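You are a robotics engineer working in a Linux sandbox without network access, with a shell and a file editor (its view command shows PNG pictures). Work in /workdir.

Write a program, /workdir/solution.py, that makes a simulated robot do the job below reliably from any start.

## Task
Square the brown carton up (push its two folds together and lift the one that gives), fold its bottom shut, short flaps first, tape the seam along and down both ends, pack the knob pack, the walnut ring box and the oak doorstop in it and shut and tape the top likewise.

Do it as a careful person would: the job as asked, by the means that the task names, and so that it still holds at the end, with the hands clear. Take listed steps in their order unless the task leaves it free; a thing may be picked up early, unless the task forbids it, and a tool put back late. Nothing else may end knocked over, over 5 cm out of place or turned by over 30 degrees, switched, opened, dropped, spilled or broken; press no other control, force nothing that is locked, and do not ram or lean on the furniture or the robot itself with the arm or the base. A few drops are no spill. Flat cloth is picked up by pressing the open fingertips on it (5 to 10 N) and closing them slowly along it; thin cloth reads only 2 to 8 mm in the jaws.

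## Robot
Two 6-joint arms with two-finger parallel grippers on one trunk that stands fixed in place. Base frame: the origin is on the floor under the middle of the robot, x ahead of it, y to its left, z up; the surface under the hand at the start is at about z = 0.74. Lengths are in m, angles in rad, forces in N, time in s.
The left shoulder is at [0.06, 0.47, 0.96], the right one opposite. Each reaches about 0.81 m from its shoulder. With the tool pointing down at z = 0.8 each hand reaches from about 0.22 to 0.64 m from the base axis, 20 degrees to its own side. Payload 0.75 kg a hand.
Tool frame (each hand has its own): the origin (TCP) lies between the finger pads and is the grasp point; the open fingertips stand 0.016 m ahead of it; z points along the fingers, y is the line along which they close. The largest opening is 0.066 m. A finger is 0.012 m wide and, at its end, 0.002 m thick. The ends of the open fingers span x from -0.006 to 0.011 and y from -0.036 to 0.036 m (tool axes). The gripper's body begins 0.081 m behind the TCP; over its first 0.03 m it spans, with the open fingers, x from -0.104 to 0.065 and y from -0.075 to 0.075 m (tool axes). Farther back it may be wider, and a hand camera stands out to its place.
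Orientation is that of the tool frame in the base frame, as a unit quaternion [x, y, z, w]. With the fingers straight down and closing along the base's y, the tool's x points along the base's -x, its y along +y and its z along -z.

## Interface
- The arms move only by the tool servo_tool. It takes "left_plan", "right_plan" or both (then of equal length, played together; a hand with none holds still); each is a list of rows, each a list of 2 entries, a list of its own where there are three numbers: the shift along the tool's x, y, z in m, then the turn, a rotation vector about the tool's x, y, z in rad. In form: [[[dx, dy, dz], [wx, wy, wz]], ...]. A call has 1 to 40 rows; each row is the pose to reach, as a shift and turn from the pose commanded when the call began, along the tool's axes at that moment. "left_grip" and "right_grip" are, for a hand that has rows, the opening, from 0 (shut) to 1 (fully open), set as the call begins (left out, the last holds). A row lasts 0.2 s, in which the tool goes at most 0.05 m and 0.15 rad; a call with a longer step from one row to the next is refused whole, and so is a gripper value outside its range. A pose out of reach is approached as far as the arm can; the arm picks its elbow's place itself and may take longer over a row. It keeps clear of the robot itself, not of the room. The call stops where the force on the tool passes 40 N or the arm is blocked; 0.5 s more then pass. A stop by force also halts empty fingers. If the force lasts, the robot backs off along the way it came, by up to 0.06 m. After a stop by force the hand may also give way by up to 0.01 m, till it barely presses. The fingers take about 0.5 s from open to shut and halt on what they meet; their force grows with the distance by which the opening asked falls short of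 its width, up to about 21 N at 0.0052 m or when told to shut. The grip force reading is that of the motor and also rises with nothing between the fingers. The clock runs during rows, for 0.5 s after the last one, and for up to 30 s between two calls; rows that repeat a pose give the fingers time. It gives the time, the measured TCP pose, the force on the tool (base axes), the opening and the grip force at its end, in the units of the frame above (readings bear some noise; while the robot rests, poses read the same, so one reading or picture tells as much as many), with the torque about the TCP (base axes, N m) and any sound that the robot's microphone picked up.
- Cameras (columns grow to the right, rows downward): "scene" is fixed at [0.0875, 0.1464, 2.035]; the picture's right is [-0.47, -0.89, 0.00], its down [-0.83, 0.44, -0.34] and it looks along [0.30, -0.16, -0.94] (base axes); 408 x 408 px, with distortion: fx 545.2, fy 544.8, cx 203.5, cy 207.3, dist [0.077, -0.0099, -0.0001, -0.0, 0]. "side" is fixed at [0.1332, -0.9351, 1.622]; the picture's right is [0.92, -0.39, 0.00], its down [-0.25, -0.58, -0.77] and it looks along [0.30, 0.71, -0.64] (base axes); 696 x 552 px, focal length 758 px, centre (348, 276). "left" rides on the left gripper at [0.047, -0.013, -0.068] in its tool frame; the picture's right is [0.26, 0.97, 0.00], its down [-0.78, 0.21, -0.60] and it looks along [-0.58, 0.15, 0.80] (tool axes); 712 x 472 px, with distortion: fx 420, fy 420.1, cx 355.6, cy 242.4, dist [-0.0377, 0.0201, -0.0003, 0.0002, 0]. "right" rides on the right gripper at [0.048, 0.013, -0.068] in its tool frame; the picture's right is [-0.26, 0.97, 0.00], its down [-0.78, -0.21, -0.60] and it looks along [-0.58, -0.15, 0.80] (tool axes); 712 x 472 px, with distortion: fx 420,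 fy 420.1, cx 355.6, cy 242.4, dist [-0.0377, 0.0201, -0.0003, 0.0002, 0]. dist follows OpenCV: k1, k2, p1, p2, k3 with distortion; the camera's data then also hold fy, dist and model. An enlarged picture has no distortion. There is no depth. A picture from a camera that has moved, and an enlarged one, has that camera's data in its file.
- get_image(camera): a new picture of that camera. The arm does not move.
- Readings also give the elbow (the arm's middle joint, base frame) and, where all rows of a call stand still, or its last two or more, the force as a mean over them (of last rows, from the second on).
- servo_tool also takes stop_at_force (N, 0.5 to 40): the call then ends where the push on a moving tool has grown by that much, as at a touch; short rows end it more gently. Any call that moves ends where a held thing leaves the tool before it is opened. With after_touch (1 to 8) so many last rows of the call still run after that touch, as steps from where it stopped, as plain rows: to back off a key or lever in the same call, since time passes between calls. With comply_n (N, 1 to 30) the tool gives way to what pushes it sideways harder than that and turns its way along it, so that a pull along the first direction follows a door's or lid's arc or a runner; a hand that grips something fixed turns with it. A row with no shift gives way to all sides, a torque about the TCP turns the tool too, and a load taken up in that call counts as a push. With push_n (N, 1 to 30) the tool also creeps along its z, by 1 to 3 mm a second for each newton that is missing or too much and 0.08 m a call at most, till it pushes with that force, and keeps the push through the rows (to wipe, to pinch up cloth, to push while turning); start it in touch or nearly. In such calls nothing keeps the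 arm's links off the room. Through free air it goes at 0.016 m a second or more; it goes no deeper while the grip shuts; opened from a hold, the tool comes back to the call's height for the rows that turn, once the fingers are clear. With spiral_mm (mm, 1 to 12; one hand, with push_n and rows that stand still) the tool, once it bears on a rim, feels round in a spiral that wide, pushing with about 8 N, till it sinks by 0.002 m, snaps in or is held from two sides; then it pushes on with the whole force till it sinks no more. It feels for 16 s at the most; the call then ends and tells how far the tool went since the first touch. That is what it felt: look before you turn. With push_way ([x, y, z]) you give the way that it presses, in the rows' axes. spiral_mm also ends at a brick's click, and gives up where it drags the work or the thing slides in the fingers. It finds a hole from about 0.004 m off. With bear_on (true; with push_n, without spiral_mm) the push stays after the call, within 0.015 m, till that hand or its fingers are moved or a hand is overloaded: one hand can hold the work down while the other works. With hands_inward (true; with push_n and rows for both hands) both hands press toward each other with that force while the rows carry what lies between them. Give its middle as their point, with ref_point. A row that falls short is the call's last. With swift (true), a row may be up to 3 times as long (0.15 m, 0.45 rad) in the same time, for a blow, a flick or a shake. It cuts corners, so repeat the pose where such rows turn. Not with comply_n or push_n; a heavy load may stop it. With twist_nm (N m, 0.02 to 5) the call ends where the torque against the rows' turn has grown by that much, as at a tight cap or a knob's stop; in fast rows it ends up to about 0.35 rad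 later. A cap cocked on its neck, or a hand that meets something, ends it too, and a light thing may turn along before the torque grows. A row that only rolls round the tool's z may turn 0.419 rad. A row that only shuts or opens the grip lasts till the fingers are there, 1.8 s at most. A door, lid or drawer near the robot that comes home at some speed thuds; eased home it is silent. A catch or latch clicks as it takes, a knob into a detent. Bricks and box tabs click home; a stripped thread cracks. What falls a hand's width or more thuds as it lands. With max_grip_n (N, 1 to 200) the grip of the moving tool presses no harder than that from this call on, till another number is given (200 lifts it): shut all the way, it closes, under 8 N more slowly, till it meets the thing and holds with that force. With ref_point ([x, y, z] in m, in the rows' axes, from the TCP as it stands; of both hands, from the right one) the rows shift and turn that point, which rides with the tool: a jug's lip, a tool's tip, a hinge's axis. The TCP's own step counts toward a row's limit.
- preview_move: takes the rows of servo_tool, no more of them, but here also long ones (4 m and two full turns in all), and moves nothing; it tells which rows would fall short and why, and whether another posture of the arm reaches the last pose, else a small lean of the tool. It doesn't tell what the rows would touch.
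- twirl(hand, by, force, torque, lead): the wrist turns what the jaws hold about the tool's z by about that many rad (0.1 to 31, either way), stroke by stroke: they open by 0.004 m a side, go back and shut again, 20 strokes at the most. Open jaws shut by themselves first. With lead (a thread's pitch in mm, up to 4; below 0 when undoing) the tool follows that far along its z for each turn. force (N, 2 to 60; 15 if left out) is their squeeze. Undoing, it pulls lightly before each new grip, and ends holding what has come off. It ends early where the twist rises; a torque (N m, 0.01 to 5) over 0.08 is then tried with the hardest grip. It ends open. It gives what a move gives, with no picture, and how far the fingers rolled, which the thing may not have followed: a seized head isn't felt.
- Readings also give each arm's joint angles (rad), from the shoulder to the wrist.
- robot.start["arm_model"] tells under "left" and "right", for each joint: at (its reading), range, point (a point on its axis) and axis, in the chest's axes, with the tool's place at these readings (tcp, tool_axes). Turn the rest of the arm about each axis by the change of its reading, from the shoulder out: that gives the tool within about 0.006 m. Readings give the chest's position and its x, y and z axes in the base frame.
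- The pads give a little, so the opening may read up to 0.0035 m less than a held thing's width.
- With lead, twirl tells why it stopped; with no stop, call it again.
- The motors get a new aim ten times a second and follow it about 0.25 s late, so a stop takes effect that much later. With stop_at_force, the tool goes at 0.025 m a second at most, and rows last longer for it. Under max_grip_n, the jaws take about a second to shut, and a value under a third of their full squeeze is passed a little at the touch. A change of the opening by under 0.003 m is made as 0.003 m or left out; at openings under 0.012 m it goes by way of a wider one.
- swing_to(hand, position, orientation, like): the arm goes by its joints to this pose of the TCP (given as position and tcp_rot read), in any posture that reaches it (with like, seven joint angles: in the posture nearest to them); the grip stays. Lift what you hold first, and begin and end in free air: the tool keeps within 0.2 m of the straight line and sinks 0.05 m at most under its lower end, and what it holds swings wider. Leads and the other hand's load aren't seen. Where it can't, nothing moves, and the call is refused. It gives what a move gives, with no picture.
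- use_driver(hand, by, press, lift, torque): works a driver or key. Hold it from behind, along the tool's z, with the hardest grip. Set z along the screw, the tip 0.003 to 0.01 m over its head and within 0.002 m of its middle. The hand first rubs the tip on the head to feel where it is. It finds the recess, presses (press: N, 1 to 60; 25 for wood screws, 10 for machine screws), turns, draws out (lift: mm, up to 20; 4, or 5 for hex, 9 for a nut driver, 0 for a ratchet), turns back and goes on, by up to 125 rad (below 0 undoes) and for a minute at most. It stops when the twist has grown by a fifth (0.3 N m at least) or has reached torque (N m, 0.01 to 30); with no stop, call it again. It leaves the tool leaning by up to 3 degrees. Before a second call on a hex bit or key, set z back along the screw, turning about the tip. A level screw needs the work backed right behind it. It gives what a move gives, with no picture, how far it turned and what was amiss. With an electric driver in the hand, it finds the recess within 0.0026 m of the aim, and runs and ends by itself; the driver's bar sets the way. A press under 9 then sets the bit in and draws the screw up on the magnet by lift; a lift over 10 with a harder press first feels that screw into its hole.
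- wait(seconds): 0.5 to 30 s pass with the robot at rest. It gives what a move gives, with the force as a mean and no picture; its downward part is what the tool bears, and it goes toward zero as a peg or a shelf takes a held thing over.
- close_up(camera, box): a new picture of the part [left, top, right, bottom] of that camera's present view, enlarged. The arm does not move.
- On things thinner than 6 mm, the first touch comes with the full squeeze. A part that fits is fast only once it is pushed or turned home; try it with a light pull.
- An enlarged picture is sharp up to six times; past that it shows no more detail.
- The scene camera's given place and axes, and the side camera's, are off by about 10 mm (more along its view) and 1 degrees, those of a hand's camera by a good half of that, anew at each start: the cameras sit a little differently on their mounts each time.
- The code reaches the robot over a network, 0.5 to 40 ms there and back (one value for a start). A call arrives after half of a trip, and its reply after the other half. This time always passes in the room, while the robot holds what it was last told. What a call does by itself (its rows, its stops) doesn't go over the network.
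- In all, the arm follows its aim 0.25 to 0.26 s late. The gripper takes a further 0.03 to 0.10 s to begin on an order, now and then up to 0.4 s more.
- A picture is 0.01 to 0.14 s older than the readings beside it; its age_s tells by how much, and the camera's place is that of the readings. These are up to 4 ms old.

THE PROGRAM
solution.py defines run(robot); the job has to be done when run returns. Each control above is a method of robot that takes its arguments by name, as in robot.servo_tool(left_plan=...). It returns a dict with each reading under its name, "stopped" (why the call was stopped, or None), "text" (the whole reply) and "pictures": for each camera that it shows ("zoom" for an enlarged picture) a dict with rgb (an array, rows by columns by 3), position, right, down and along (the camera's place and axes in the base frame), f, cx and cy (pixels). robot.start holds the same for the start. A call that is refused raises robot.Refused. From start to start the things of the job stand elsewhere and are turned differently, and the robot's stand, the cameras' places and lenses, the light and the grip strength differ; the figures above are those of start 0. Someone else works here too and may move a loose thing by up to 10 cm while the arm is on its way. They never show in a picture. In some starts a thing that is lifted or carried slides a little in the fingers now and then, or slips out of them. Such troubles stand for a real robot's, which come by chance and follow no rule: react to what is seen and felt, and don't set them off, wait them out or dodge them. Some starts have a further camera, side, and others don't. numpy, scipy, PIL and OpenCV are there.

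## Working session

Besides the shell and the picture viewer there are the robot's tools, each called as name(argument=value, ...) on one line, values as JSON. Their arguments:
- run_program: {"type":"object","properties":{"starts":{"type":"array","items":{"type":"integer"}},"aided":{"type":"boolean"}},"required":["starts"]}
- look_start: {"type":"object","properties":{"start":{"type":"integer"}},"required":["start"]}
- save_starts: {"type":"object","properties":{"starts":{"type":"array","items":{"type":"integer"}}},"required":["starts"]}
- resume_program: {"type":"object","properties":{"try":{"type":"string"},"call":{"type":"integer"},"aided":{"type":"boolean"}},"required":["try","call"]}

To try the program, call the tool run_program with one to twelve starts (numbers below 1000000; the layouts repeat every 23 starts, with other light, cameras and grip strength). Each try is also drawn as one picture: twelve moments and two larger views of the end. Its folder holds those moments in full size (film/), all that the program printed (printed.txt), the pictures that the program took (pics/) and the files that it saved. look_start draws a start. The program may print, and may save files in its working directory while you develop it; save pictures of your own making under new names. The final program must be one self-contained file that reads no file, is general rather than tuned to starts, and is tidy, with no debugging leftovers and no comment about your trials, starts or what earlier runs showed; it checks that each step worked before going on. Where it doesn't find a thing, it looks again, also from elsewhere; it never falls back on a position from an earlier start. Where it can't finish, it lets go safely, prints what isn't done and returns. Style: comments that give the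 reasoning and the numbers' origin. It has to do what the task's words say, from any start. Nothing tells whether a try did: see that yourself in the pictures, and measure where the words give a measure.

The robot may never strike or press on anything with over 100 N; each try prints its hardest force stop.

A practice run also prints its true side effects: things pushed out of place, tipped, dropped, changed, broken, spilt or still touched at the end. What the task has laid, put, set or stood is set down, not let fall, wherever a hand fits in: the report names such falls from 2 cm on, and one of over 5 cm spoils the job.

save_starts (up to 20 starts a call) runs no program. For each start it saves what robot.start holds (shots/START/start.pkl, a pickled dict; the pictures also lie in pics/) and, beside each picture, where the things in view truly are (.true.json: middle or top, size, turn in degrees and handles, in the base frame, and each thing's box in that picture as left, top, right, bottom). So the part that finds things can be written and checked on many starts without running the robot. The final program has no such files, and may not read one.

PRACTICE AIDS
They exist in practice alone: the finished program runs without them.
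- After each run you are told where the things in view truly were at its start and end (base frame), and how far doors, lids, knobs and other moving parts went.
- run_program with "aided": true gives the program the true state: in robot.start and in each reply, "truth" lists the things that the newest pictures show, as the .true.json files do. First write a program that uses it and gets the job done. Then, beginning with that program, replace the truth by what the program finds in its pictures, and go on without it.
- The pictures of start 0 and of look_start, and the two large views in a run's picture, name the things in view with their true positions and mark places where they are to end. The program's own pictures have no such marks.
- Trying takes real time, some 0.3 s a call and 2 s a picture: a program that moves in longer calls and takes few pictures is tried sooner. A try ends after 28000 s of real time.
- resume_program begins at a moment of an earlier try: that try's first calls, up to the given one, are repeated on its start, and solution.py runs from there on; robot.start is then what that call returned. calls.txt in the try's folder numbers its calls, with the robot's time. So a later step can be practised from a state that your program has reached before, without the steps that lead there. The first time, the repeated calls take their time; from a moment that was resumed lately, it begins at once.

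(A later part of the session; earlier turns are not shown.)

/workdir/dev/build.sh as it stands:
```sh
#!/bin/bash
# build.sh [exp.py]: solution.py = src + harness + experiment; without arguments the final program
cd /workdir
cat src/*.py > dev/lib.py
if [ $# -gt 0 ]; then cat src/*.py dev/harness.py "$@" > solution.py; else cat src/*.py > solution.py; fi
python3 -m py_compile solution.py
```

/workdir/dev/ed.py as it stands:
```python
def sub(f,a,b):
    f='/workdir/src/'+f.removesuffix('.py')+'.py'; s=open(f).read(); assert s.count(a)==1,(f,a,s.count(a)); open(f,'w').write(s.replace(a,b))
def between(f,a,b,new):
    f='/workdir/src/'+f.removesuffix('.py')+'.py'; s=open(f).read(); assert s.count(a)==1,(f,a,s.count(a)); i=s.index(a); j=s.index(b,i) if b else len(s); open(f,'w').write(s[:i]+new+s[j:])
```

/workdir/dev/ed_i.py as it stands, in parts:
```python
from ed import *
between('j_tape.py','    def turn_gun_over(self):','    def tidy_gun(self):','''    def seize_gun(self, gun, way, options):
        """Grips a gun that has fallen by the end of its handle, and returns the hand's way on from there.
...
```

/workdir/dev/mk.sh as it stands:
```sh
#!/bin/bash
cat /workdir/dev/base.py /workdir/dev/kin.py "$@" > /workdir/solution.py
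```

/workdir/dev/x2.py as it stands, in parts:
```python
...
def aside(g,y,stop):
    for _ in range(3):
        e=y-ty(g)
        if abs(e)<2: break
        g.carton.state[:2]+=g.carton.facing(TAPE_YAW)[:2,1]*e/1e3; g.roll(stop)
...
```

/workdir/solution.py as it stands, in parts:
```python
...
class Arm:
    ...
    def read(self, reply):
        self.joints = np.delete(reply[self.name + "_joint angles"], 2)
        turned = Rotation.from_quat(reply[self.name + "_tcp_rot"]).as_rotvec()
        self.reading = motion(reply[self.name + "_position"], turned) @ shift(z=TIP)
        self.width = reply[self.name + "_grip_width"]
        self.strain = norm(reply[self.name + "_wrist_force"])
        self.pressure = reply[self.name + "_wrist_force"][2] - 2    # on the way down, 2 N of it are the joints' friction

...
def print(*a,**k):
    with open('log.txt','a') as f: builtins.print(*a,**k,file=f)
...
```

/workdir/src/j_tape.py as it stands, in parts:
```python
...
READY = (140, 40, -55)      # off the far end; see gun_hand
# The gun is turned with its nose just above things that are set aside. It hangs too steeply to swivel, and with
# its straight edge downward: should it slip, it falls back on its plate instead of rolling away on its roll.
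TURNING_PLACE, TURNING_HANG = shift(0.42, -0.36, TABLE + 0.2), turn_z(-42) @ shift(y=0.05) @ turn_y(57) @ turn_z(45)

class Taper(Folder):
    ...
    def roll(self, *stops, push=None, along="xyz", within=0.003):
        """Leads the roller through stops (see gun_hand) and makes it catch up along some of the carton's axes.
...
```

```bash
cd /workdir; cat > dev/final.py <<'EOF'
import glob,re
s=''.join(open(f).read() for f in sorted(glob.glob('/workdir/src/*.py')))
s=re.sub(r'^ *self\.(debug|note)\(.*\n','',s,flags=re.M)
s=re.sub(r'\n    def (debug|note)\(self, \*\w+\):\n        pass\n','',s)
open('/workdir/solution.py','w').write(s)
EOF
sed -i 's#else cat src/\*.py > solution.py; fi#else python3 dev/final.py; fi#' dev/build.sh
cd dev; cat > ed_j.py <<'EOF'
from ed import *
sub('j_tape.py','''# The gun is turned with its nose just above things that are set aside. It hangs too steeply to swivel, and with
# its straight edge downward: should it slip, it falls back on its plate instead of rolling away on its roll.
''','''# The gun is turned over the middle of the table's free part, with its nose just above things that are set aside, so
# that it does not fall far should it slip. It hangs too steeply to swivel, and with its straight edge downward.
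''')
EOF
PYTHONPATH=. python3 ed_j.py; cd ..; dev/build.sh; grep -n "debug\|note(\|truth\|open(\|print(" solution.py; awk 'length>130' solution.py | wc -l; awk 'length>120' solution.py | wc -l; wc solution.py; python3 -m pyflakes solution.py 2>&1 | head; python3 - <<'EOF'
import ast,re
s=open('/workdir/solution.py').read(); t=ast.parse(s)
names=[n.name for n in ast.walk(t) if isinstance(n,(ast.FunctionDef,ast.ClassDef))]+[x.id for n in t.body if isinstance(n,ast.Assign) for tt in n.targets for x in ast.walk(tt) if isinstance(x,ast.Name)]
print([n for n in set(names) if len(re.findall(r'\b'+n+r'\b',s))<2])
for f in ast.walk(t):
    if isinstance(f,ast.FunctionDef):
        st={n.id for n in ast.walk(f) if isinstance(n,ast.Name) and isinstance(n.ctx,ast.Store)}; ld={n.id for n in ast.walk(f) if isinstance(n,ast.Name) and isinstance(n.ctx,ast.Load)}
        u=st-ld-{'_'}
        if u: print(f.name,u)
        a={x.arg for x in f.args.args}-ld-{'self'}
        if a: print(f.name,'args',a)
EOF
grep -n -i "start [0-9]\|trial\|earlier run\|tries\|in runs" solution.py
```

```text
2167:            print(f"Trouble: {trouble}")
2195:            print("Not done:", "; ".join(name for name, _ in steps[done:]))
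2197:    print("The carton is packed, shut and taped.")
0
37
  2197  14140 117744 solution.py
python3.13: No module named pyflakes
[]
drag_path {'x'}
drag_plan {'x'}
843:        self.tries = 0      # at packing it
2107:        item = min(self.items, key=lambda item: item.tries + 1.6 * (item.period == 90) - 0.5 * any(self.packing_ways(item)))
2108:        item.tries += 1
```

```bash
cd /workdir; cp -r src dev/src_109; cp solution.py dev/solution_109.py; ls runs | sed 's/.*_start//' | sort -n | uniq | tr '\n' ' '
```

```text
0 1 2 3 4 5 6 7 8 9 10 11 12 13 14 15 16 17 18 19 20 21 22 23 24 25 26 27 28 29 30 31 32 33 34 35 36 37 38 39 40 41 42 43 44 45 46 47 48 49 50 51 52 53 54 55 56 57 58 59 60 61 62 63 64 65 66 67 68 69 70 71 72 73 74 75 
```

run_program(starts=[100,101,102,103,104,105,106,107,108,109,110,111], aided=false)

```text
start 100: the program ran to its end; ended at 1441 s after 778 calls; force stops 0; side effects: none; picture: runs/109_start100/film.png
truly, at the start (base frame, m): brown carton middle [0.353, -0.218, 0.742], turned -78.0 degrees; knob pack middle [0.548, -0.03, 0.756], turned -77.0 degrees; brown carton inside top [0.312, -0.227, 0.808], turned -78.0 degrees; walnut ring box middle [0.552, 0.094, 0.759], turned -135.0 degrees; oak doorstop middle [0.367, 0.046, 0.757], turned 115.0 degrees; brown carton back wall middle [0.381, -0.345, 0.75], turned to 178.0 degrees (shut 90.0, open 0.0); brown carton back top flap middle [0.461, -0.328, 0.75], turned to 0.0 degrees (shut 90.0, open 0.0); brown carton right wall middle [0.388, -0.375, 0.744], turned to 2.0 degrees (shut 90.0, open 0.0); brown carton back bottom flap middle [0.302, -0.363, 0.75], turned to 0.0 degrees (shut 90.0, open 0.0); brown carton right bottom flap middle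 [0.312, -0.391, 0.744], turned to -0.0 degrees (shut 90.0, open 0.0); red tape gun middle [0.426, -0.504, 0.769], turned 10.0 degrees; brown carton front top flap middle [0.433, -0.201, 0.742], turned to 0.0 degrees (shut 90.0, open 0.0); brown carton left wall middle [0.347, -0.189, 0.748], turned to 2.0 degrees (shut 90.0, open 0.0); brown carton left top flap middle [0.423, -0.172, 0.748], turned to 0.0 degrees (shut 90.0, open 0.0); brown carton front bottom flap middle [0.274, -0.236, 0.742], turned to 0.0 degrees (shut 90.0, open 0.0); brown carton left bottom flap middle [0.271, -0.205, 0.748], turned to 0.0 degrees (shut 90.0, open 0.0)
truly, at the end (base frame, m): brown carton middle [0.33, -0.089, 0.79], turned 146.0 degrees; knob pack middle [0.427, -0.062, 0.763], turned -124.0 degrees; brown carton inside top [0.368, -0.034, 0.748], turned 146.0 degrees; walnut ring box middle [0.346, -0.057, 0.762], turned 148.0 degrees; oak doorstop middle [0.321, 0.006, 0.764], turned 52.0 degrees; red tape gun middle [0.424, -0.506, 0.769], turned 11.0 degrees
truly, parts that move: brown carton back wall turns from 90 (shut) to 0 (open) degrees: 178 at the start, 45 to 178 on the way, 92.5 at the end; brown carton back top flap turns from 90 (shut) to 0 (open) degrees: 0 at the start, -0.4 to 90.4 on the way, 90.4 at the end; brown carton right wall turns from 90 (shut) to 0 (open) degrees: 2 at the start, 2 to 135 on the way, 87.5 at the end; brown carton back bottom flap turns from 90 (shut) to 0 (open) degrees: 0 at the start, -1.5 to 90.4 on the way, 90 at the end; brown carton right bottom flap turns from 90 (shut) to 0 (open) degrees: -0 at the start, -11.2 to 147.8 on the way, 89.7 at the end; brown carton front top flap turns from 90 (shut) to 0 (open) degrees: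 0 at the start, -1.6 to 90.4 on the way, 90.2 at the end; brown carton left wall turns from 90 (shut) to 0 (open) degrees: 2 at the start, 2 to 135 on the way, 87.5 at the end; brown carton left top flap turns from 90 (shut) to 0 (open) degrees: 0 at the start, 0 to 145.5 on the way, 90.1 at the end
The carton is packed, shut and taped.

start 101: the program ran to its end; ended at 1579 s after 892 calls; force stops 0; side effects: none; picture: runs/109_start101/film.png
truly, at the start (base frame, m): knob pack middle [0.423, -0.036, 0.756], turned 14.0 degrees; brown carton inside top [0.44, -0.207, 0.808], turned -128.0 degrees; walnut ring box middle [0.398, 0.048, 0.759], turned -91.0 degrees; oak doorstop middle [0.503, 0.094, 0.757], turned 129.0 degrees; brown carton back wall middle [0.394, -0.336, 0.75], turned to 178.0 degrees (shut 90.0, open 0.0); brown carton back bottom flap middle [0.329, -0.286, 0.75], turned to 0.0 degrees (shut 90.0, open 0.0); brown carton right wall middle [0.375, -0.36, 0.744], turned to 2.0 degrees (shut 90.0, open 0.0); brown carton right bottom flap middle [0.314, -0.312, 0.744], turned to -0.0 degrees (shut 90.0, open 0.0); brown carton back top flap middle [0.458, -0.386, 0.75], turned to 0.0 degrees (shut 90.0, open 0.0); brown carton right top flap middle [0.437, -0.407, 0.744], turned to -0.0 degrees (shut 90.0, open 0.0); brown carton front bottom flap middle [0.409, -0.183, 0.742], turned to 0.0 degrees (shut 90.0, open 0.0); brown carton left wall middle [0.492, -0.209, 0.748], turned to 2.0 degrees (shut 90.0, open 0.0); brown carton left bottom flap middle [0.43, -0.162, 0.748], turned to 0.0 degrees (shut 90.0, open 0.0); brown carton front top flap middle [0.538, -0.283, 0.742], turned to 0.0 degrees (shut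 90.0, open 0.0); brown carton left top flap middle [0.553, -0.257, 0.748], turned to 0.0 degrees (shut 90.0, open 0.0); red tape gun middle [0.475, -0.539, 0.769], turned 11.0 degrees
truly, at the end (base frame, m): brown carton middle [0.32, -0.091, 0.79], turned 145.0 degrees; knob pack middle [0.412, -0.067, 0.763], turned -125.0 degrees; brown carton inside top [0.359, -0.036, 0.748], turned 145.0 degrees; walnut ring box middle [0.37, -0.006, 0.763], turned -34.0 degrees; oak doorstop middle [0.304, -0.003, 0.764], turned -125.0 degrees; red tape gun middle [0.469, -0.54, 0.769], turned 10.0 degrees
truly, parts that move: brown carton back wall turns from 90 (shut) to 0 (open) degrees: 178 at the start, 45 to 178 on the way, 92.7 at the end; brown carton back bottom flap turns from 90 (shut) to 0 (open) degrees: 0 at the start, 0 to 90.4 on the way, 90 at the end; brown carton right wall turns from 90 (shut) to 0 (open) degrees: 2 at the start, 2 to 135.1 on the way, 87.3 at the end; brown carton right bottom flap turns from 90 (shut) to 0 (open) degrees: -0 at the start, -9.3 to 147 on the way, 89.7 at the end; brown carton back top flap turns from 90 (shut) to 0 (open) degrees: 0 at the start, -0.5 to 90.4 on the way, 90.4 at the end; brown carton right top flap turns from 90 (shut) to 0 (open) degrees: -0 at the start, -0 to 142.2 on the way, 90 at the end; brown carton front bottom flap turns from 90 (shut) to 0 (open) degrees: 0 at the start, -0.1 to 90.4 on the way, 90 at the end; brown carton left wall turns from 90 (shut) to 0 (open) degrees: 2 at the start, 2 to 135.1 on the way, 87.3 at the end
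The carton is packed, shut and taped.

start 102: the program ran to its end; ended at 1644 s after 922 calls; force stops 0; side effects: none; picture: runs/109_start102/film.png
truly, at the start (base frame, m): brown carton middle [0.455, -0.186, 0.742], turned -74.0 degrees; knob pack middle [0.524, 0.018, 0.756], turned 136.0 degrees; brown carton inside top [0.415, -0.198, 0.808], turned -74.0 degrees; walnut ring box middle [0.325, -0.009, 0.759], turned 9.0 degrees; oak doorstop middle [0.459, 0.124, 0.757], turned 167.0 degrees; brown carton back bottom flap middle [0.412, -0.333, 0.75], turned to 0.0 degrees (shut 90.0, open 0.0); brown carton front bottom flap middle [0.377, -0.208, 0.742], turned to 0.0 degrees (shut 90.0, open 0.0); brown carton left bottom flap middle [0.373, -0.178, 0.748], turned to 0.0 degrees (shut 90.0, open 0.0); brown carton back wall middle [0.491, -0.311, 0.75], turned to 178.0 degrees (shut 90.0, open 0.0); brown carton left wall middle [0.447, -0.157, 0.748], turned to 2.0 degrees (shut 90.0, open 0.0); red tape gun middle [0.457, -0.491, 0.769], turned 5.0 degrees; brown carton back top flap middle [0.569, -0.289, 0.75], turned to 0.0 degrees (shut 90.0, open 0.0); brown carton front top flap middle [0.533, -0.164, 0.742], turned to 0.0 degrees (shut 90.0, open 0.0); brown carton left top flap middle [0.522, -0.136, 0.748], turned to 0.0 degrees (shut 90.0, open 0.0); carton leaflet middle [0.742, -0.211, 0.873], turned -90.0 degrees
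truly, at the end (base frame, m): brown carton middle [0.319, -0.088, 0.79], turned 145.0 degrees; knob pack middle [0.415, -0.064, 0.763], turned 55.0 degrees; brown carton inside top [0.357, -0.034, 0.748], turned 145.0 degrees; walnut ring box middle [0.334, -0.06, 0.763], turned -124.0 degrees; oak doorstop middle [0.302, -0.002, 0.764], turned -123.0 degrees; red tape gun middle [0.463, -0.49, 0.769], turned 5.0 degrees
truly, parts that move: brown carton back bottom flap turns from 90 (shut) to 0 (open) degrees: 0 at the start, 0 to 90.5 on the way, 90 at the end; brown carton front bottom flap turns from 90 (shut) to 0 (open) degrees: 0 at the start, 0 to 90.5 on the way, 90 at the end; brown carton left bottom flap turns from 90 (shut) to 0 (open) degrees: 0 at the start, -12.3 to 147.1 on the way, 89.7 at the end; brown carton back wall turns from 90 (shut) to 0 (open) degrees: 178 at the start, 45 to 178 on the way, 91.3 at the end; brown carton left wall turns from 90 (shut) to 0 (open) degrees: 2 at the start, 2 to 135 on the way, 88.7 at the end; brown carton back top flap turns from 90 (shut) to 0 (open) degrees: 0 at the start, -1 to 90.4 on the way, 90.4 at the end; brown carton front top flap turns from 90 (shut) to 0 (open) degrees: 0 at the start, -2.3 to 90.4 on the way, 90.3 at the end; brown carton left top flap turns from 90 (shut) to 0 (open) degrees: 0 at the start, 0 to 145.1 on the way, 90.1 at the end
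Trouble: stopped in row 7 (right hand): the held thing left the tool; the commanded pose is now the measured one
The carton is packed, shut and taped.

start 103: the program ran to its end; ended at 1482 s after 812 calls; force stops 0; side effects: none; picture: runs/109_start103/film.png
truly, at the start (base frame, m): brown carton middle [0.413, -0.073, 0.742], turned -68.0 degrees; knob pack middle [0.596, 0.124, 0.756], turned -99.0 degrees; brown carton inside top [0.374, -0.089, 0.808], turned -68.0 degrees; walnut ring box middle [0.349, 0.153, 0.759], turned 140.0 degrees; oak doorstop middle [0.467, 0.135, 0.757], turned -4.0 degrees; brown carton back bottom flap middle [0.386, -0.224, 0.75], turned to 0.0 degrees (shut 90.0, open 0.0); brown carton right bottom flap middle [0.401, -0.251, 0.744], turned to -0.0 degrees (shut 90.0, open 0.0); brown carton back wall middle [0.461, -0.194, 0.75], turned to 178.0 degrees (shut 90.0, open 0.0); brown carton front bottom flap middle [0.337, -0.104, 0.742], turned to 0.0 degrees (shut 90.0, open 0.0); brown carton right wall middle [0.473, -0.222, 0.744], turned to 2.0 degrees (shut 90.0, open 0.0); brown carton left bottom flap middle [0.33, -0.074, 0.748], turned to 0.0 degrees (shut 90.0, open 0.0); brown carton left wall middle [0.402, -0.045, 0.748], turned to 2.0 degrees (shut 90.0, open 0.0); brown carton back top flap middle [0.537, -0.164, 0.75], turned to 0.0 degrees (shut 90.0, open 0.0); brown carton right top flap middle [0.544, -0.193, 0.744], turned to -0.0 degrees (shut 90.0, open 0.0); brown carton front top flap middle [0.488, -0.043, 0.742], turned to 0.0 degrees (shut 90.0, open 0.0); brown carton left top flap middle [0.473, -0.017, 0.748], turned to 0.0 degrees (shut 90.0, open 0.0)
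truly, at the end (base frame, m): brown carton middle [0.329, -0.087, 0.79], turned 148.0 degrees; knob pack middle [0.413, -0.071, 0.763], turned -124.0 degrees; brown carton inside top [0.364, -0.03, 0.748], turned 148.0 degrees; walnut ring box middle [0.375, 0.0, 0.763], turned 148.0 degrees; oak doorstop middle [0.308, -0.003, 0.764], turned -118.0 degrees; red tape gun middle [0.463, -0.436, 0.769], turned 24.0 degrees
truly, parts that move: brown carton back bottom flap turns from 90 (shut) to 0 (open) degrees: 0 at the start, 0 to 90.4 on the way, 90 at the end; brown carton right bottom flap turns from 90 (shut) to 0 (open) degrees: -0 at the start, -12.2 to 146.5 on the way, 89.7 at the end; brown carton back wall turns from 90 (shut) to 0 (open) degrees: 178 at the start, 45 to 178 on the way, 92.9 at the end; brown carton front bottom flap turns from 90 (shut) to 0 (open) degrees: 0 at the start, 0 to 90.5 on the way, 90 at the end; brown carton right wall turns from 90 (shut) to 0 (open) degrees: 2 at the start, 2 to 135 on the way, 87.1 at the end; brown carton left bottom flap turns from 90 (shut) to 0 (open) degrees: 0 at the start, -11.6 to 147.5 on the way, 89.7 at the end; brown carton left wall turns from 90 (shut) to 0 (open) degrees: 2 at the start, 2 to 135 on the way, 87.1 at the end; brown carton back top flap turns from 90 (shut) to 0 (open) degrees: 0 at the start, -0.9 to 90.4 on the way, 90.4 at the end
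The carton is packed, shut and taped.

start 104: the program ran to its end; ended at 1552 s after 841 calls; force stops 0; side effects: none; picture: runs/109_start104/film.png
truly, at the start (base frame, m): brown carton middle [0.415, -0.146, 0.742], turned -78.0 degrees; knob pack middle [0.491, 0.047, 0.756], turned 176.0 degrees; brown carton inside top [0.373, -0.155, 0.808], turned -78.0 degrees; walnut ring box middle [0.545, 0.129, 0.759], turned -49.0 degrees; oak doorstop middle [0.336, 0.127, 0.757], turned 179.0 degrees; brown carton front bottom flap middle [0.335, -0.163, 0.742], turned to 0.0 degrees (shut 90.0, open 0.0); brown carton left bottom flap middle [0.333, -0.133, 0.748], turned to 0.0 degrees (shut 90.0, open 0.0); brown carton back bottom flap middle [0.362, -0.29, 0.75], turned to 0.0 degrees (shut 90.0, open 0.0); brown carton back wall middle [0.442, -0.273, 0.75], turned to 178.0 degrees (shut 90.0, open 0.0); brown carton left wall middle [0.408, -0.117, 0.748], turned to 2.0 degrees (shut 90.0, open 0.0); brown carton left top flap middle [0.484, -0.1, 0.748], turned to 0.0 degrees (shut 90.0, open 0.0); brown carton front top flap middle [0.494, -0.129, 0.742], turned to 0.0 degrees (shut 90.0, open 0.0); brown carton back top flap middle [0.521, -0.256, 0.75], turned to 0.0 degrees (shut 90.0, open 0.0); red tape gun middle [0.421, -0.497, 0.769], turned 10.0 degrees; carton leaflet middle [0.711, -0.205, 0.873], turned -88.0 degrees
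truly, at the end (base frame, m): brown carton middle [0.324, -0.089, 0.79], turned 145.0 degrees; knob pack middle [0.407, -0.078, 0.763], turned 55.0 degrees; brown carton inside top [0.362, -0.034, 0.748], turned 145.0 degrees; walnut ring box middle [0.378, -0.004, 0.763], turned -38.0 degrees; oak doorstop middle [0.314, 0.004, 0.764], turned 53.0 degrees; red tape gun middle [0.422, -0.496, 0.769], turned 9.0 degrees
truly, parts that move: brown carton front bottom flap turns from 90 (shut) to 0 (open) degrees: 0 at the start, 0 to 90.5 on the way, 90 at the end; brown carton left bottom flap turns from 90 (shut) to 0 (open) degrees: 0 at the start, -11.7 to 147.1 on the way, 89.7 at the end; brown carton back bottom flap turns from 90 (shut) to 0 (open) degrees: 0 at the start, 0 to 90.5 on the way, 90 at the end; brown carton back wall turns from 90 (shut) to 0 (open) degrees: 178 at the start, 45 to 178 on the way, 91.6 at the end; brown carton left wall turns from 90 (shut) to 0 (open) degrees: 2 at the start, 2 to 135 on the way, 88.4 at the end; brown carton left top flap turns from 90 (shut) to 0 (open) degrees: 0 at the start, 0 to 144.9 on the way, 90 at the end; brown carton front top flap turns from 90 (shut) to 0 (open) degrees: 0 at the start, -0.7 to 90.4 on the way, 90.3 at the end; brown carton back top flap turns from 90 (shut) to 0 (open) degrees: 0 at the start, -1.7 to 90.4 on the way, 90.4 at the end
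Trouble: the knob pack is not held squarely
The carton is packed, shut and taped.

start 105: the program ran to its end; ended at 1502 s after 810 calls; force stops 0; side effects: none; picture: runs/109_start105/film.png
truly, at the start (base frame, m): brown carton middle [0.39, -0.09, 0.742], turned -90.0 degrees; knob pack middle [0.55, 0.005, 0.756], turned 97.0 degrees; brown carton inside top [0.348, -0.09, 0.808], turned -90.0 degrees; walnut ring box middle [0.393, 0.183, 0.759], turned 20.0 degrees; oak doorstop middle [0.466, 0.117, 0.757], turned 88.0 degrees; brown carton back wall middle [0.39, -0.22, 0.75], turned to 178.0 degrees (shut 90.0, open 0.0); brown carton back top flap middle [0.471, -0.22, 0.75], turned to 0.0 degrees (shut 90.0, open 0.0); brown carton back bottom flap middle [0.309, -0.22, 0.75], turned to 0.0 degrees (shut 90.0, open 0.0); brown carton front top flap middle [0.471, -0.09, 0.742], turned to 0.0 degrees (shut 90.0, open 0.0); brown carton left wall middle [0.39, -0.06, 0.748], turned to 2.0 degrees (shut 90.0, open 0.0); brown carton left top flap middle [0.467, -0.06, 0.748], turned to 0.0 degrees (shut 90.0, open 0.0); brown carton front bottom flap middle [0.309, -0.09, 0.742], turned to 0.0 degrees (shut 90.0, open 0.0); red tape gun middle [0.434, -0.461, 0.769], turned 10.0 degrees; brown carton left bottom flap middle [0.313, -0.06, 0.748], turned to 0.0 degrees (shut 90.0, open 0.0); carton leaflet middle [0.719, -0.155, 0.873], turned -90.0 degrees
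truly, at the end (base frame, m): brown carton middle [0.326, -0.097, 0.79], turned 145.0 degrees; knob pack middle [0.422, -0.068, 0.763], turned -123.0 degrees; brown carton inside top [0.364, -0.042, 0.748], turned 145.0 degrees; walnut ring box middle [0.343, -0.065, 0.763], turned 146.0 degrees; oak doorstop middle [0.311, -0.009, 0.764], turned -122.0 degrees; red tape gun middle [0.432, -0.461, 0.769], turned 9.0 degrees
truly, parts that move: brown carton back wall turns from 90 (shut) to 0 (open) degrees: 178 at the start, 45 to 178 on the way, 92.9 at the end; brown carton back top flap turns from 90 (shut) to 0 (open) degrees: 0 at the start, -0.4 to 90.4 on the way, 90.4 at the end; brown carton back bottom flap turns from 90 (shut) to 0 (open) degrees: 0 at the start, 0 to 90.4 on the way, 90 at the end; brown carton front top flap turns from 90 (shut) to 0 (open) degrees: 0 at the start, -0.6 to 90.4 on the way, 90.3 at the end; brown carton left wall turns from 90 (shut) to 0 (open) degrees: 2 at the start, 2 to 135 on the way, 87.1 at the end; brown carton left top flap turns from 90 (shut) to 0 (open) degrees: 0 at the start, -0.5 to 145.5 on the way, 90 at the end; brown carton front bottom flap turns from 90 (shut) to 0 (open) degrees: 0 at the start, 0 to 90.4 on the way, 90 at the end; brown carton left bottom flap turns from 90 (shut) to 0 (open) degrees: 0 at the start, -10.2 to 147.2 on the way, 89.7 at the end
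The carton is packed, shut and taped.

start 106: the program ran to its end; ended at 1277 s after 760 calls; force stops 0; side effects: none; picture: runs/109_start106/film.png
truly, at the start (base frame, m): brown carton middle [0.424, -0.128, 0.742], turned -81.0 degrees; knob pack middle [0.612, 0.048, 0.756], turned -90.0 degrees; brown carton inside top [0.382, -0.135, 0.808], turned -81.0 degrees; walnut ring box middle [0.373, 0.04, 0.759], turned -61.0 degrees; oak doorstop middle [0.467, 0.191, 0.757], turned 178.0 degrees; brown carton back wall middle [0.444, -0.257, 0.75], turned to 178.0 degrees (shut 90.0, open 0.0); brown carton back bottom flap middle [0.363, -0.269, 0.75], turned to 0.0 degrees (shut 90.0, open 0.0); brown carton back top flap middle [0.524, -0.244, 0.75], turned to 0.0 degrees (shut 90.0, open 0.0); brown carton front bottom flap middle [0.343, -0.141, 0.742], turned to 0.0 degrees (shut 90.0, open 0.0); brown carton left wall middle [0.419, -0.099, 0.748], turned to 2.0 degrees (shut 90.0, open 0.0); brown carton left bottom flap middle [0.343, -0.11, 0.748], turned to 0.0 degrees (shut 90.0, open 0.0); red tape gun middle [0.498, -0.439, 0.769], turned 15.0 degrees; brown carton front top flap middle [0.504, -0.116, 0.742], turned to 0.0 degrees (shut 90.0, open 0.0); brown carton left top flap middle [0.496, -0.087, 0.748], turned to 0.0 degrees (shut 90.0, open 0.0); carton leaflet middle [0.819, -0.155, 0.873], turned -90.0 degrees
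truly, at the end (base frame, m): brown carton middle [0.368, -0.085, 0.79], turned 179.0 degrees; knob pack middle [0.67, 0.107, 0.756], turned -89.0 degrees; brown carton inside top [0.369, -0.018, 0.748], turned 179.0 degrees; walnut ring box middle [0.362, 0.017, 0.763], turned 0.0 degrees; oak doorstop middle [0.304, -0.018, 0.764], turned -90.0 degrees; red tape gun middle [0.497, -0.439, 0.769], turned 15.0 degrees
truly, parts that move: brown carton back wall turns from 90 (shut) to 0 (open) degrees: 178 at the start, 45 to 178 on the way, 92.6 at the end; brown carton back bottom flap turns from 90 (shut) to 0 (open) degrees: 0 at the start, 0 to 90.4 on the way, 90.2 at the end; brown carton back top flap turns from 90 (shut) to 0 (open) degrees: 0 at the start, -2.6 to 3.3 on the way, 0.3 at the end; brown carton front bottom flap turns from 90 (shut) to 0 (open) degrees: 0 at the start, 0 to 90.4 on the way, 90.2 at the end; brown carton left wall turns from 90 (shut) to 0 (open) degrees: 2 at the start, 2 to 135.1 on the way, 87.4 at the end; brown carton left bottom flap turns from 90 (shut) to 0 (open) degrees: 0 at the start, -12.7 to 147.5 on the way, 89.9 at the end; brown carton front top flap turns from 90 (shut) to 0 (open) degrees: 0 at the start, -2.4 to 3.1 on the way, 0.8 at the end; brown carton left top flap turns from 90 (shut) to 0 (open) degrees: 0 at the start, 0 to 0 on the way, 0 at the end
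Trouble: there is no room for the knob pack
Trouble: there is no room for the knob pack
Trouble: there is no room for the knob pack
Trouble: the items cannot be put where they are needed
Trouble: there is no room for the knob pack
Trouble: there is no room for the knob pack
Trouble: there is no room for the knob pack
Trouble: the items cannot be put where they are needed
Trouble: there is no room for the knob pack
Trouble: there is no room for the knob pack
Trouble: the items cannot be put where they are needed
Trouble: there is no room for the knob pack
Trouble: there is no room for the knob pack
Trouble: the items cannot be put where they are needed
Trouble: there is no room for the knob pack
Trouble: there is no room for the knob pack
Trouble: the items cannot be put where they are needed
Trouble: there is no room for the knob pack
Trouble: there is no room for the knob pack
Trouble: the items cannot be put where they are needed
Not done: packing the third item; shutting and taping the top

start 107: the program ran to its end; ended at 1371 s after 850 calls; force stops 0; side effects: none; picture: runs/109_start107/film.png
truly, at the start (base frame, m): brown carton middle [0.475, -0.118, 0.742], turned -103.0 degrees; knob pack middle [0.572, 0.123, 0.756], turned 60.0 degrees; brown carton inside top [0.434, -0.109, 0.808], turned -103.0 degrees; walnut ring box middle [0.322, 0.053, 0.759], turned 0.0 degrees; oak doorstop middle [0.476, 0.123, 0.757], turned -94.0 degrees; brown carton back bottom flap middle [0.368, -0.228, 0.75], turned to 0.0 degrees (shut 90.0, open 0.0); brown carton front bottom flap middle [0.396, -0.101, 0.742], turned to 0.0 degrees (shut 90.0, open 0.0); brown carton left bottom flap middle [0.406, -0.072, 0.748], turned to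 0.0 degrees (shut 90.0, open 0.0); brown carton right bottom flap middle [0.365, -0.258, 0.744], turned to -0.0 degrees (shut 90.0, open 0.0); brown carton back wall middle [0.447, -0.245, 0.75], turned to 178.0 degrees (shut 90.0, open 0.0); brown carton left wall middle [0.482, -0.089, 0.748], turned to 2.0 degrees (shut 90.0, open 0.0); brown carton right wall middle [0.44, -0.275, 0.744], turned to 2.0 degrees (shut 90.0, open 0.0); brown carton left top flap middle [0.557, -0.106, 0.748], turned to 0.0 degrees (shut 90.0, open 0.0); brown carton back top flap middle [0.526, -0.263, 0.75], turned to 0.0 degrees (shut 90.0, open 0.0); brown carton front top flap middle [0.555, -0.136, 0.742], turned to 0.0 degrees (shut 90.0, open 0.0); brown carton right top flap middle [0.516, -0.291, 0.744], turned to -0.0 degrees (shut 90.0, open 0.0)
truly, at the end (base frame, m): brown carton middle [0.368, -0.086, 0.79], turned 180.0 degrees; knob pack middle [0.593, 0.11, 0.756], turned 59.0 degrees; brown carton inside top [0.368, -0.02, 0.748], turned 180.0 degrees; walnut ring box middle [0.362, 0.015, 0.764], turned -91.0 degrees; oak doorstop middle [0.307, -0.02, 0.764], turned -89.0 degrees; red tape gun middle [0.463, -0.44, 0.769], turned 17.0 degrees
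truly, parts that move: brown carton back bottom flap turns from 90 (shut) to 0 (open) degrees: 0 at the start, -0.5 to 90.4 on the way, 90.2 at the end; brown carton front bottom flap turns from 90 (shut) to 0 (open) degrees: 0 at the start, 0 to 90.4 on the way, 90.2 at the end; brown carton left bottom flap turns from 90 (shut) to 0 (open) degrees: 0 at the start, -12 to 147.3 on the way, 89.9 at the end; brown carton right bottom flap turns from 90 (shut) to 0 (open) degrees: -0 at the start, -11.1 to 147.6 on the way, 89.9 at the end; brown carton back wall turns from 90 (shut) to 0 (open) degrees: 178 at the start, 45 to 178 on the way, 93 at the end; brown carton left wall turns from 90 (shut) to 0 (open) degrees: 2 at the start, 2 to 135 on the way, 87 at the end; brown carton right wall turns from 90 (shut) to 0 (open) degrees: 2 at the start, 2 to 135 on the way, 87 at the end; brown carton left top flap turns from 90 (shut) to 0 (open) degrees: 0 at the start, 0 to 0 on the way, 0 at the end
Trouble: the oak doorstop is not held squarely
Trouble: the knob pack is not held squarely
Trouble: there is no room for the knob pack
Trouble: there is no room for the knob pack
Trouble: there is no room for the knob pack
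Trouble: the items cannot be put where they are needed
Trouble: there is no room for the knob pack
Trouble: there is no room for the knob pack
Trouble: there is no room for the knob pack
Trouble: the items cannot be put where they are needed
Trouble: there is no room for the knob pack
Trouble: there is no room for the knob pack
Trouble: the items cannot be put where they are needed
Trouble: there is no room for the knob pack
Trouble: there is no room for the knob pack
Trouble: the items cannot be put where they are needed
Trouble: there is no room for the knob pack
Trouble: there is no room for the knob pack
Trouble: the items cannot be put where they are needed
Trouble: there is no room for the knob pack
Trouble: there is no room for the knob pack
Trouble: the items cannot be put where they are needed
Not done: packing the third item; shutting and taping the top

start 108: the program ran to its end; ended at 1442 s after 789 calls; force stops 0; side effects: none; picture: runs/109_start108/film.png
truly, at the start (base frame, m): brown carton middle [0.39, -0.19, 0.742], turned -90.0 degrees; knob pack middle [0.43, -0.012, 0.756], turned -11.0 degrees; brown carton inside top [0.348, -0.19, 0.808], turned -90.0 degrees; walnut ring box middle [0.325, -0.052, 0.759], turned 31.0 degrees; oak doorstop middle [0.307, 0.065, 0.757], turned 31.0 degrees; brown carton left bottom flap middle [0.313, -0.16, 0.748], turned to 0.0 degrees (shut 90.0, open 0.0); brown carton right wall middle [0.39, -0.35, 0.744], turned to 2.0 degrees (shut 90.0, open 0.0); brown carton back wall middle [0.39, -0.32, 0.75], turned to 178.0 degrees (shut 90.0, open 0.0); brown carton right bottom flap middle [0.313, -0.35, 0.744], turned to -0.0 degrees (shut 90.0, open 0.0); brown carton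 back bottom flap middle [0.309, -0.32, 0.75], turned to 0.0 degrees (shut 90.0, open 0.0); brown carton left wall middle [0.39, -0.16, 0.748], turned to 2.0 degrees (shut 90.0, open 0.0); brown carton front bottom flap middle [0.309, -0.19, 0.742], turned to 0.0 degrees (shut 90.0, open 0.0); brown carton right top flap middle [0.467, -0.35, 0.744], turned to -0.0 degrees (shut 90.0, open 0.0); brown carton back top flap middle [0.471, -0.32, 0.75], turned to 0.0 degrees (shut 90.0, open 0.0); red tape gun middle [0.434, -0.561, 0.769], turned 10.0 degrees; brown carton left top flap middle [0.467, -0.16, 0.748], turned to 0.0 degrees (shut 90.0, open 0.0)
truly, at the end (base frame, m): brown carton middle [0.325, -0.087, 0.79], turned 146.0 degrees; knob pack middle [0.416, -0.059, 0.763], turned 56.0 degrees; brown carton inside top [0.362, -0.031, 0.748], turned 146.0 degrees; walnut ring box middle [0.376, -0.001, 0.763], turned -127.0 degrees; oak doorstop middle [0.313, 0.007, 0.764], turned 54.0 degrees; red tape gun middle [0.43, -0.562, 0.769], turned 10.0 degrees
truly, parts that move: brown carton left bottom flap turns from 90 (shut) to 0 (open) degrees: 0 at the start, -12.8 to 147 on the way, 89.7 at the end; brown carton right wall turns from 90 (shut) to 0 (open) degrees: 2 at the start, 2 to 135 on the way, 87.2 at the end; brown carton back wall turns from 90 (shut) to 0 (open) degrees: 178 at the start, 45 to 178 on the way, 92.8 at the end; brown carton right bottom flap turns from 90 (shut) to 0 (open) degrees: -0 at the start, -10.3 to 148.3 on the way, 89.7 at the end; brown carton back bottom flap turns from 90 (shut) to 0 (open) degrees: 0 at the start, 0 to 90.4 on the way, 90 at the end; brown carton left wall turns from 90 (shut) to 0 (open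) degrees: 2 at the start, 2 to 135 on the way, 87.2 at the end; brown carton front bottom flap turns from 90 (shut) to 0 (open) degrees: 0 at the start, 0 to 90.5 on the way, 90 at the end; brown carton right top flap turns from 90 (shut) to 0 (open) degrees: -0 at the start, -0 to 142.2 on the way, 90 at the end
The carton is packed, shut and taped.

start 109: the program ran to its end; ended at 1465 s after 794 calls; force stops 0; side effects: none; picture: runs/109_start109/film.png
truly, at the start (base frame, m): brown carton middle [0.412, -0.168, 0.742], turned -92.0 degrees; knob pack middle [0.593, -0.142, 0.756], turned 108.0 degrees; brown carton inside top [0.37, -0.167, 0.808], turned -92.0 degrees; walnut ring box middle [0.308, 0.076, 0.759], turned 121.0 degrees; oak doorstop middle [0.498, 0.006, 0.757], turned -101.0 degrees; brown carton back wall middle [0.406, -0.298, 0.75], turned to 178.0 degrees (shut 90.0, open 0.0); brown carton right wall middle [0.405, -0.328, 0.744], turned to 2.0 degrees (shut 90.0, open 0.0); brown carton back bottom flap middle [0.325, -0.295, 0.75], turned to 0.0 degrees (shut 90.0, open 0.0); brown carton right bottom flap middle [0.328, -0.325, 0.744], turned to -0.0 degrees (shut 90.0, open 0.0); brown carton back top flap middle [0.488, -0.302, 0.75], turned to 0.0 degrees (shut 90.0, open 0.0); brown carton right top flap middle [0.482, -0.331, 0.744], turned to -0.0 degrees (shut 90.0, open 0.0); red tape gun middle [0.468, -0.485, 0.769], turned 1.0 degrees; brown carton front bottom flap middle [0.331, -0.165, 0.742], turned to 0.0 degrees (shut 90.0, open 0.0); brown carton left wall middle [0.413, -0.138, 0.748], turned to 2.0 degrees (shut 90.0, open 0.0); brown carton left bottom flap middle [0.336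, -0.135, 0.748], turned to 0.0 degrees (shut 90.0, open 0.0); brown carton front top flap middle [0.493, -0.172, 0.742], turned to 0.0 degrees (shut 90.0, open 0.0)
truly, at the end (base frame, m): brown carton middle [0.32, -0.094, 0.79], turned 145.0 degrees; knob pack middle [0.403, -0.081, 0.763], turned -123.0 degrees; brown carton inside top [0.358, -0.039, 0.748], turned 145.0 degrees; walnut ring box middle [0.371, -0.009, 0.763], turned 145.0 degrees; oak doorstop middle [0.308, -0.003, 0.764], turned 53.0 degrees; red tape gun middle [0.467, -0.484, 0.769], turned 3.0 degrees
truly, parts that move: brown carton back wall turns from 90 (shut) to 0 (open) degrees: 178 at the start, 45 to 178 on the way, 93 at the end; brown carton right wall turns from 90 (shut) to 0 (open) degrees: 2 at the start, 2 to 135 on the way, 87 at the end; brown carton back bottom flap turns from 90 (shut) to 0 (open) degrees: 0 at the start, -1.6 to 90.4 on the way, 90 at the end; brown carton right bottom flap turns from 90 (shut) to 0 (open) degrees: -0 at the start, -12.1 to 146.4 on the way, 89.7 at the end; brown carton back top flap turns from 90 (shut) to 0 (open) degrees: 0 at the start, -2.8 to 90.4 on the way, 90.4 at the end; brown carton right top flap turns from 90 (shut) to 0 (open) degrees: -0 at the start, -0 to 142.2 on the way, 90 at the end; brown carton front bottom flap turns from 90 (shut) to 0 (open) degrees: 0 at the start, -0.8 to 90.4 on the way, 90 at the end; brown carton left wall turns from 90 (shut) to 0 (open) degrees: 2 at the start, 2 to 135 on the way, 87 at the end
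The carton is packed, shut and taped.

start 110: the program ran to its end; ended at 1642 s after 926 calls; force stops 0; side effects: none; picture: runs/109_start110/film.png
truly, at the start (base frame, m): brown carton middle [0.341, -0.097, 0.742], turned -21.0 degrees; knob pack middle [0.433, 0.049, 0.756], turned 142.0 degrees; brown carton inside top [0.326, -0.136, 0.808], turned -21.0 degrees; walnut ring box middle [0.32, 0.133, 0.759], turned 68.0 degrees; oak doorstop middle [0.469, 0.224, 0.757], turned -31.0 degrees; brown carton left bottom flap middle [0.285, -0.158, 0.748], turned to 0.0 degrees (shut 90.0, open 0.0); brown carton left wall middle [0.313, -0.086, 0.748], turned to 2.0 degrees (shut 90.0, open 0.0); brown carton left top flap middle [0.342, -0.014, 0.748], turned to 0.0 degrees (shut 90.0, open 0.0); brown carton front bottom flap middle [0.312, -0.173, 0.742], turned to 0.0 degrees (shut 90.0, open 0.0); brown carton front top flap middle [0.371, -0.021, 0.742], turned to 0.0 degrees (shut 90.0, open 0.0); brown carton back bottom flap middle [0.433, -0.22, 0.75], turned to 0.0 degrees (shut 90.0, open 0.0); brown carton back wall middle [0.462, -0.144, 0.75], turned to 178.0 degrees (shut 90.0, open 0.0); brown carton back top flap middle [0.492, -0.069, 0.75], turned to 0.0 degrees (shut 90.0, open 0.0); brown carton right bottom flap middle [0.462, -0.227, 0.744], turned to -0.0 degrees (shut 90.0, open 0.0); red tape gun middle [0.423, -0.366, 0.769], turned 3.0 degrees
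truly, at the end (base frame, m): brown carton middle [0.323, -0.089, 0.79], turned 146.0 degrees; knob pack middle [0.417, -0.06, 0.763], turned -122.0 degrees; brown carton inside top [0.361, -0.033, 0.748], turned 146.0 degrees; walnut ring box middle [0.339, -0.061, 0.762], turned -35.0 degrees; oak doorstop middle [0.306, -0.003, 0.764], turned -121.0 degrees; red tape gun middle [0.421, -0.363, 0.769], turned 3.0 degrees
truly, parts that move: brown carton left bottom flap turns from 90 (shut) to 0 (open) degrees: 0 at the start, -10.3 to 147.8 on the way, 89.7 at the end; brown carton left wall turns from 90 (shut) to 0 (open) degrees: 2 at the start, 2 to 135 on the way, 87.4 at the end; brown carton left top flap turns from 90 (shut) to 0 (open) degrees: 0 at the start, -0.4 to 145.2 on the way, 90 at the end; brown carton front bottom flap turns from 90 (shut) to 0 (open) degrees: 0 at the start, 0 to 90.5 on the way, 90 at the end; brown carton front top flap turns from 90 (shut) to 0 (open) degrees: 0 at the start, -1.3 to 90.4 on the way, 90.3 at the end; brown carton back bottom flap turns from 90 (shut) to 0 (open) degrees: 0 at the start, 0 to 90.4 on the way, 90 at the end; brown carton back wall turns from 90 (shut) to 0 (open) degrees: 178 at the start, 45 to 178 on the way, 92.6 at the end; brown carton back top flap turns from 90 (shut) to 0 (open) degrees: 0 at the start, -0.7 to 90.4 on the way, 90.4 at the end
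The carton is packed, shut and taped.

start 111: the program ran to its end; ended at 1418 s after 785 calls; force stops 0; side effects: none; picture: runs/109_start111/film.png
truly, at the start (base frame, m): brown carton middle [0.467, -0.131, 0.742], turned -105.0 degrees; knob pack middle [0.501, 0.054, 0.756], turned -122.0 degrees; brown carton inside top [0.427, -0.12, 0.808], turned -105.0 degrees; walnut ring box middle [0.586, 0.173, 0.759], turned 112.0 degrees; oak doorstop middle [0.45, 0.17, 0.757], turned -4.0 degrees; brown carton back bottom flap middle [0.356, -0.236, 0.75], turned to 0.0 degrees (shut 90.0, open 0.0); brown carton right bottom flap middle [0.352, -0.266, 0.744], turned to -0.0 degrees (shut 90.0, open 0.0); brown carton back wall middle [0.435, -0.257, 0.75], turned to 178.0 degrees (shut 90.0, open 0.0); brown carton right wall middle [0.427, -0.286, 0.744], turned to 2.0 degrees (shut 90.0, open 0.0); brown carton front bottom flap middle [0.389, -0.11, 0.742], turned to 0.0 degrees (shut 90.0, open 0.0); brown carton left bottom flap middle [0.4, -0.082, 0.748], turned to 0.0 degrees (shut 90.0, open 0.0); brown carton left wall middle [0.475, -0.102, 0.748], turned to 2.0 degrees (shut 90.0, open 0.0); brown carton back top flap middle [0.513, -0.277, 0.75], turned to 0.0 degrees (shut 90.0, open 0.0); brown carton right top flap middle [0.502, -0.305, 0.744], turned to -0.0 degrees (shut 90.0, open 0.0); brown carton front top flap middle [0.546, -0.151, 0.742], turned to 0.0 degrees (shut 90.0, open 0.0); brown carton left top flap middle [0.55, -0.121, 0.748], turned to 0.0 degrees (shut 90.0, open 0.0)
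truly, at the end (base frame, m): brown carton middle [0.331, -0.092, 0.79], turned 146.0 degrees; knob pack middle [0.412, -0.083, 0.763], turned 57.0 degrees; brown carton inside top [0.369, -0.037, 0.748], turned 146.0 degrees; walnut ring box middle [0.349, -0.06, 0.763], turned -33.0 degrees; oak doorstop middle [0.314, -0.004, 0.764], turned -122.0 degrees; red tape gun middle [0.482, -0.461, 0.769], turned 10.0 degrees
truly, parts that move: brown carton back bottom flap turns from 90 (shut) to 0 (open) degrees: 0 at the start, 0 to 90.4 on the way, 90 at the end; brown carton right bottom flap turns from 90 (shut) to 0 (open) degrees: -0 at the start, -10.5 to 147.1 on the way, 89.7 at the end; brown carton back wall turns from 90 (shut) to 0 (open) degrees: 178 at the start, 45 to 178 on the way, 92.7 at the end; brown carton right wall turns from 90 (shut) to 0 (open) degrees: 2 at the start, 2 to 135.1 on the way, 87.3 at the end; brown carton front bottom flap turns from 90 (shut) to 0 (open) degrees: 0 at the start, 0 to 90.5 on the way, 90 at the end; brown carton left bottom flap turns from 90 (shut) to 0 (open) degrees: 0 at the start, -12.7 to 147.4 on the way, 89.7 at the end; brown carton left wall turns from 90 (shut) to 0 (open) degrees: 2 at the start, 2 to 135.1 on the way, 87.3 at the end; brown carton back top flap turns from 90 (shut) to 0 (open) degrees: 0 at the start, -2 to 90.4 on the way, 90.4 at the end
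The carton is packed, shut and taped.
```

```bash
cd /workdir/runs; for d in $(ls | sort -n | tail -12); do echo "## $d"; cut -c1-160 $d/printed.txt | head -12; done
```

```text
## 109_start100
The carton is packed, shut and taped.
## 109_start101
The carton is packed, shut and taped.
## 109_start102
Trouble: stopped in row 7 (right hand): the held thing left the tool; the commanded pose is now the measured one
The carton is packed, shut and taped.
## 109_start103
The carton is packed, shut and taped.
## 109_start104
Trouble: the knob pack is not held squarely
The carton is packed, shut and taped.
## 109_start105
The carton is packed, shut and taped.
## 109_start106
Trouble: there is no room for the knob pack
Trouble: there is no room for the knob pack
Trouble: there is no room for the knob pack
Trouble: the items cannot be put where they are needed
Trouble: there is no room for the knob pack
Trouble: there is no room for the knob pack
Trouble: there is no room for the knob pack
Trouble: the items cannot be put where they are needed
Trouble: there is no room for the knob pack
Trouble: there is no room for the knob pack
Trouble: the items cannot be put where they are needed
Trouble: there is no room for the knob pack
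## 109_start107
Trouble: the oak doorstop is not held squarely
Trouble: the knob pack is not held squarely
Trouble: there is no room for the knob pack
Trouble: there is no room for the knob pack
Trouble: there is no room for the knob pack
Trouble: the items cannot be put where they are needed
Trouble: there is no room for the knob pack
Trouble: there is no room for the knob pack
Trouble: there is no room for the knob pack
Trouble: the items cannot be put where they are needed
Trouble: there is no room for the knob pack
Trouble: there is no room for the knob pack
## 109_start108
The carton is packed, shut and taped.
## 109_start109
The carton is packed, shut and taped.
## 109_start110
The carton is packed, shut and taped.
## 109_start111
The carton is packed, shut and taped.
```

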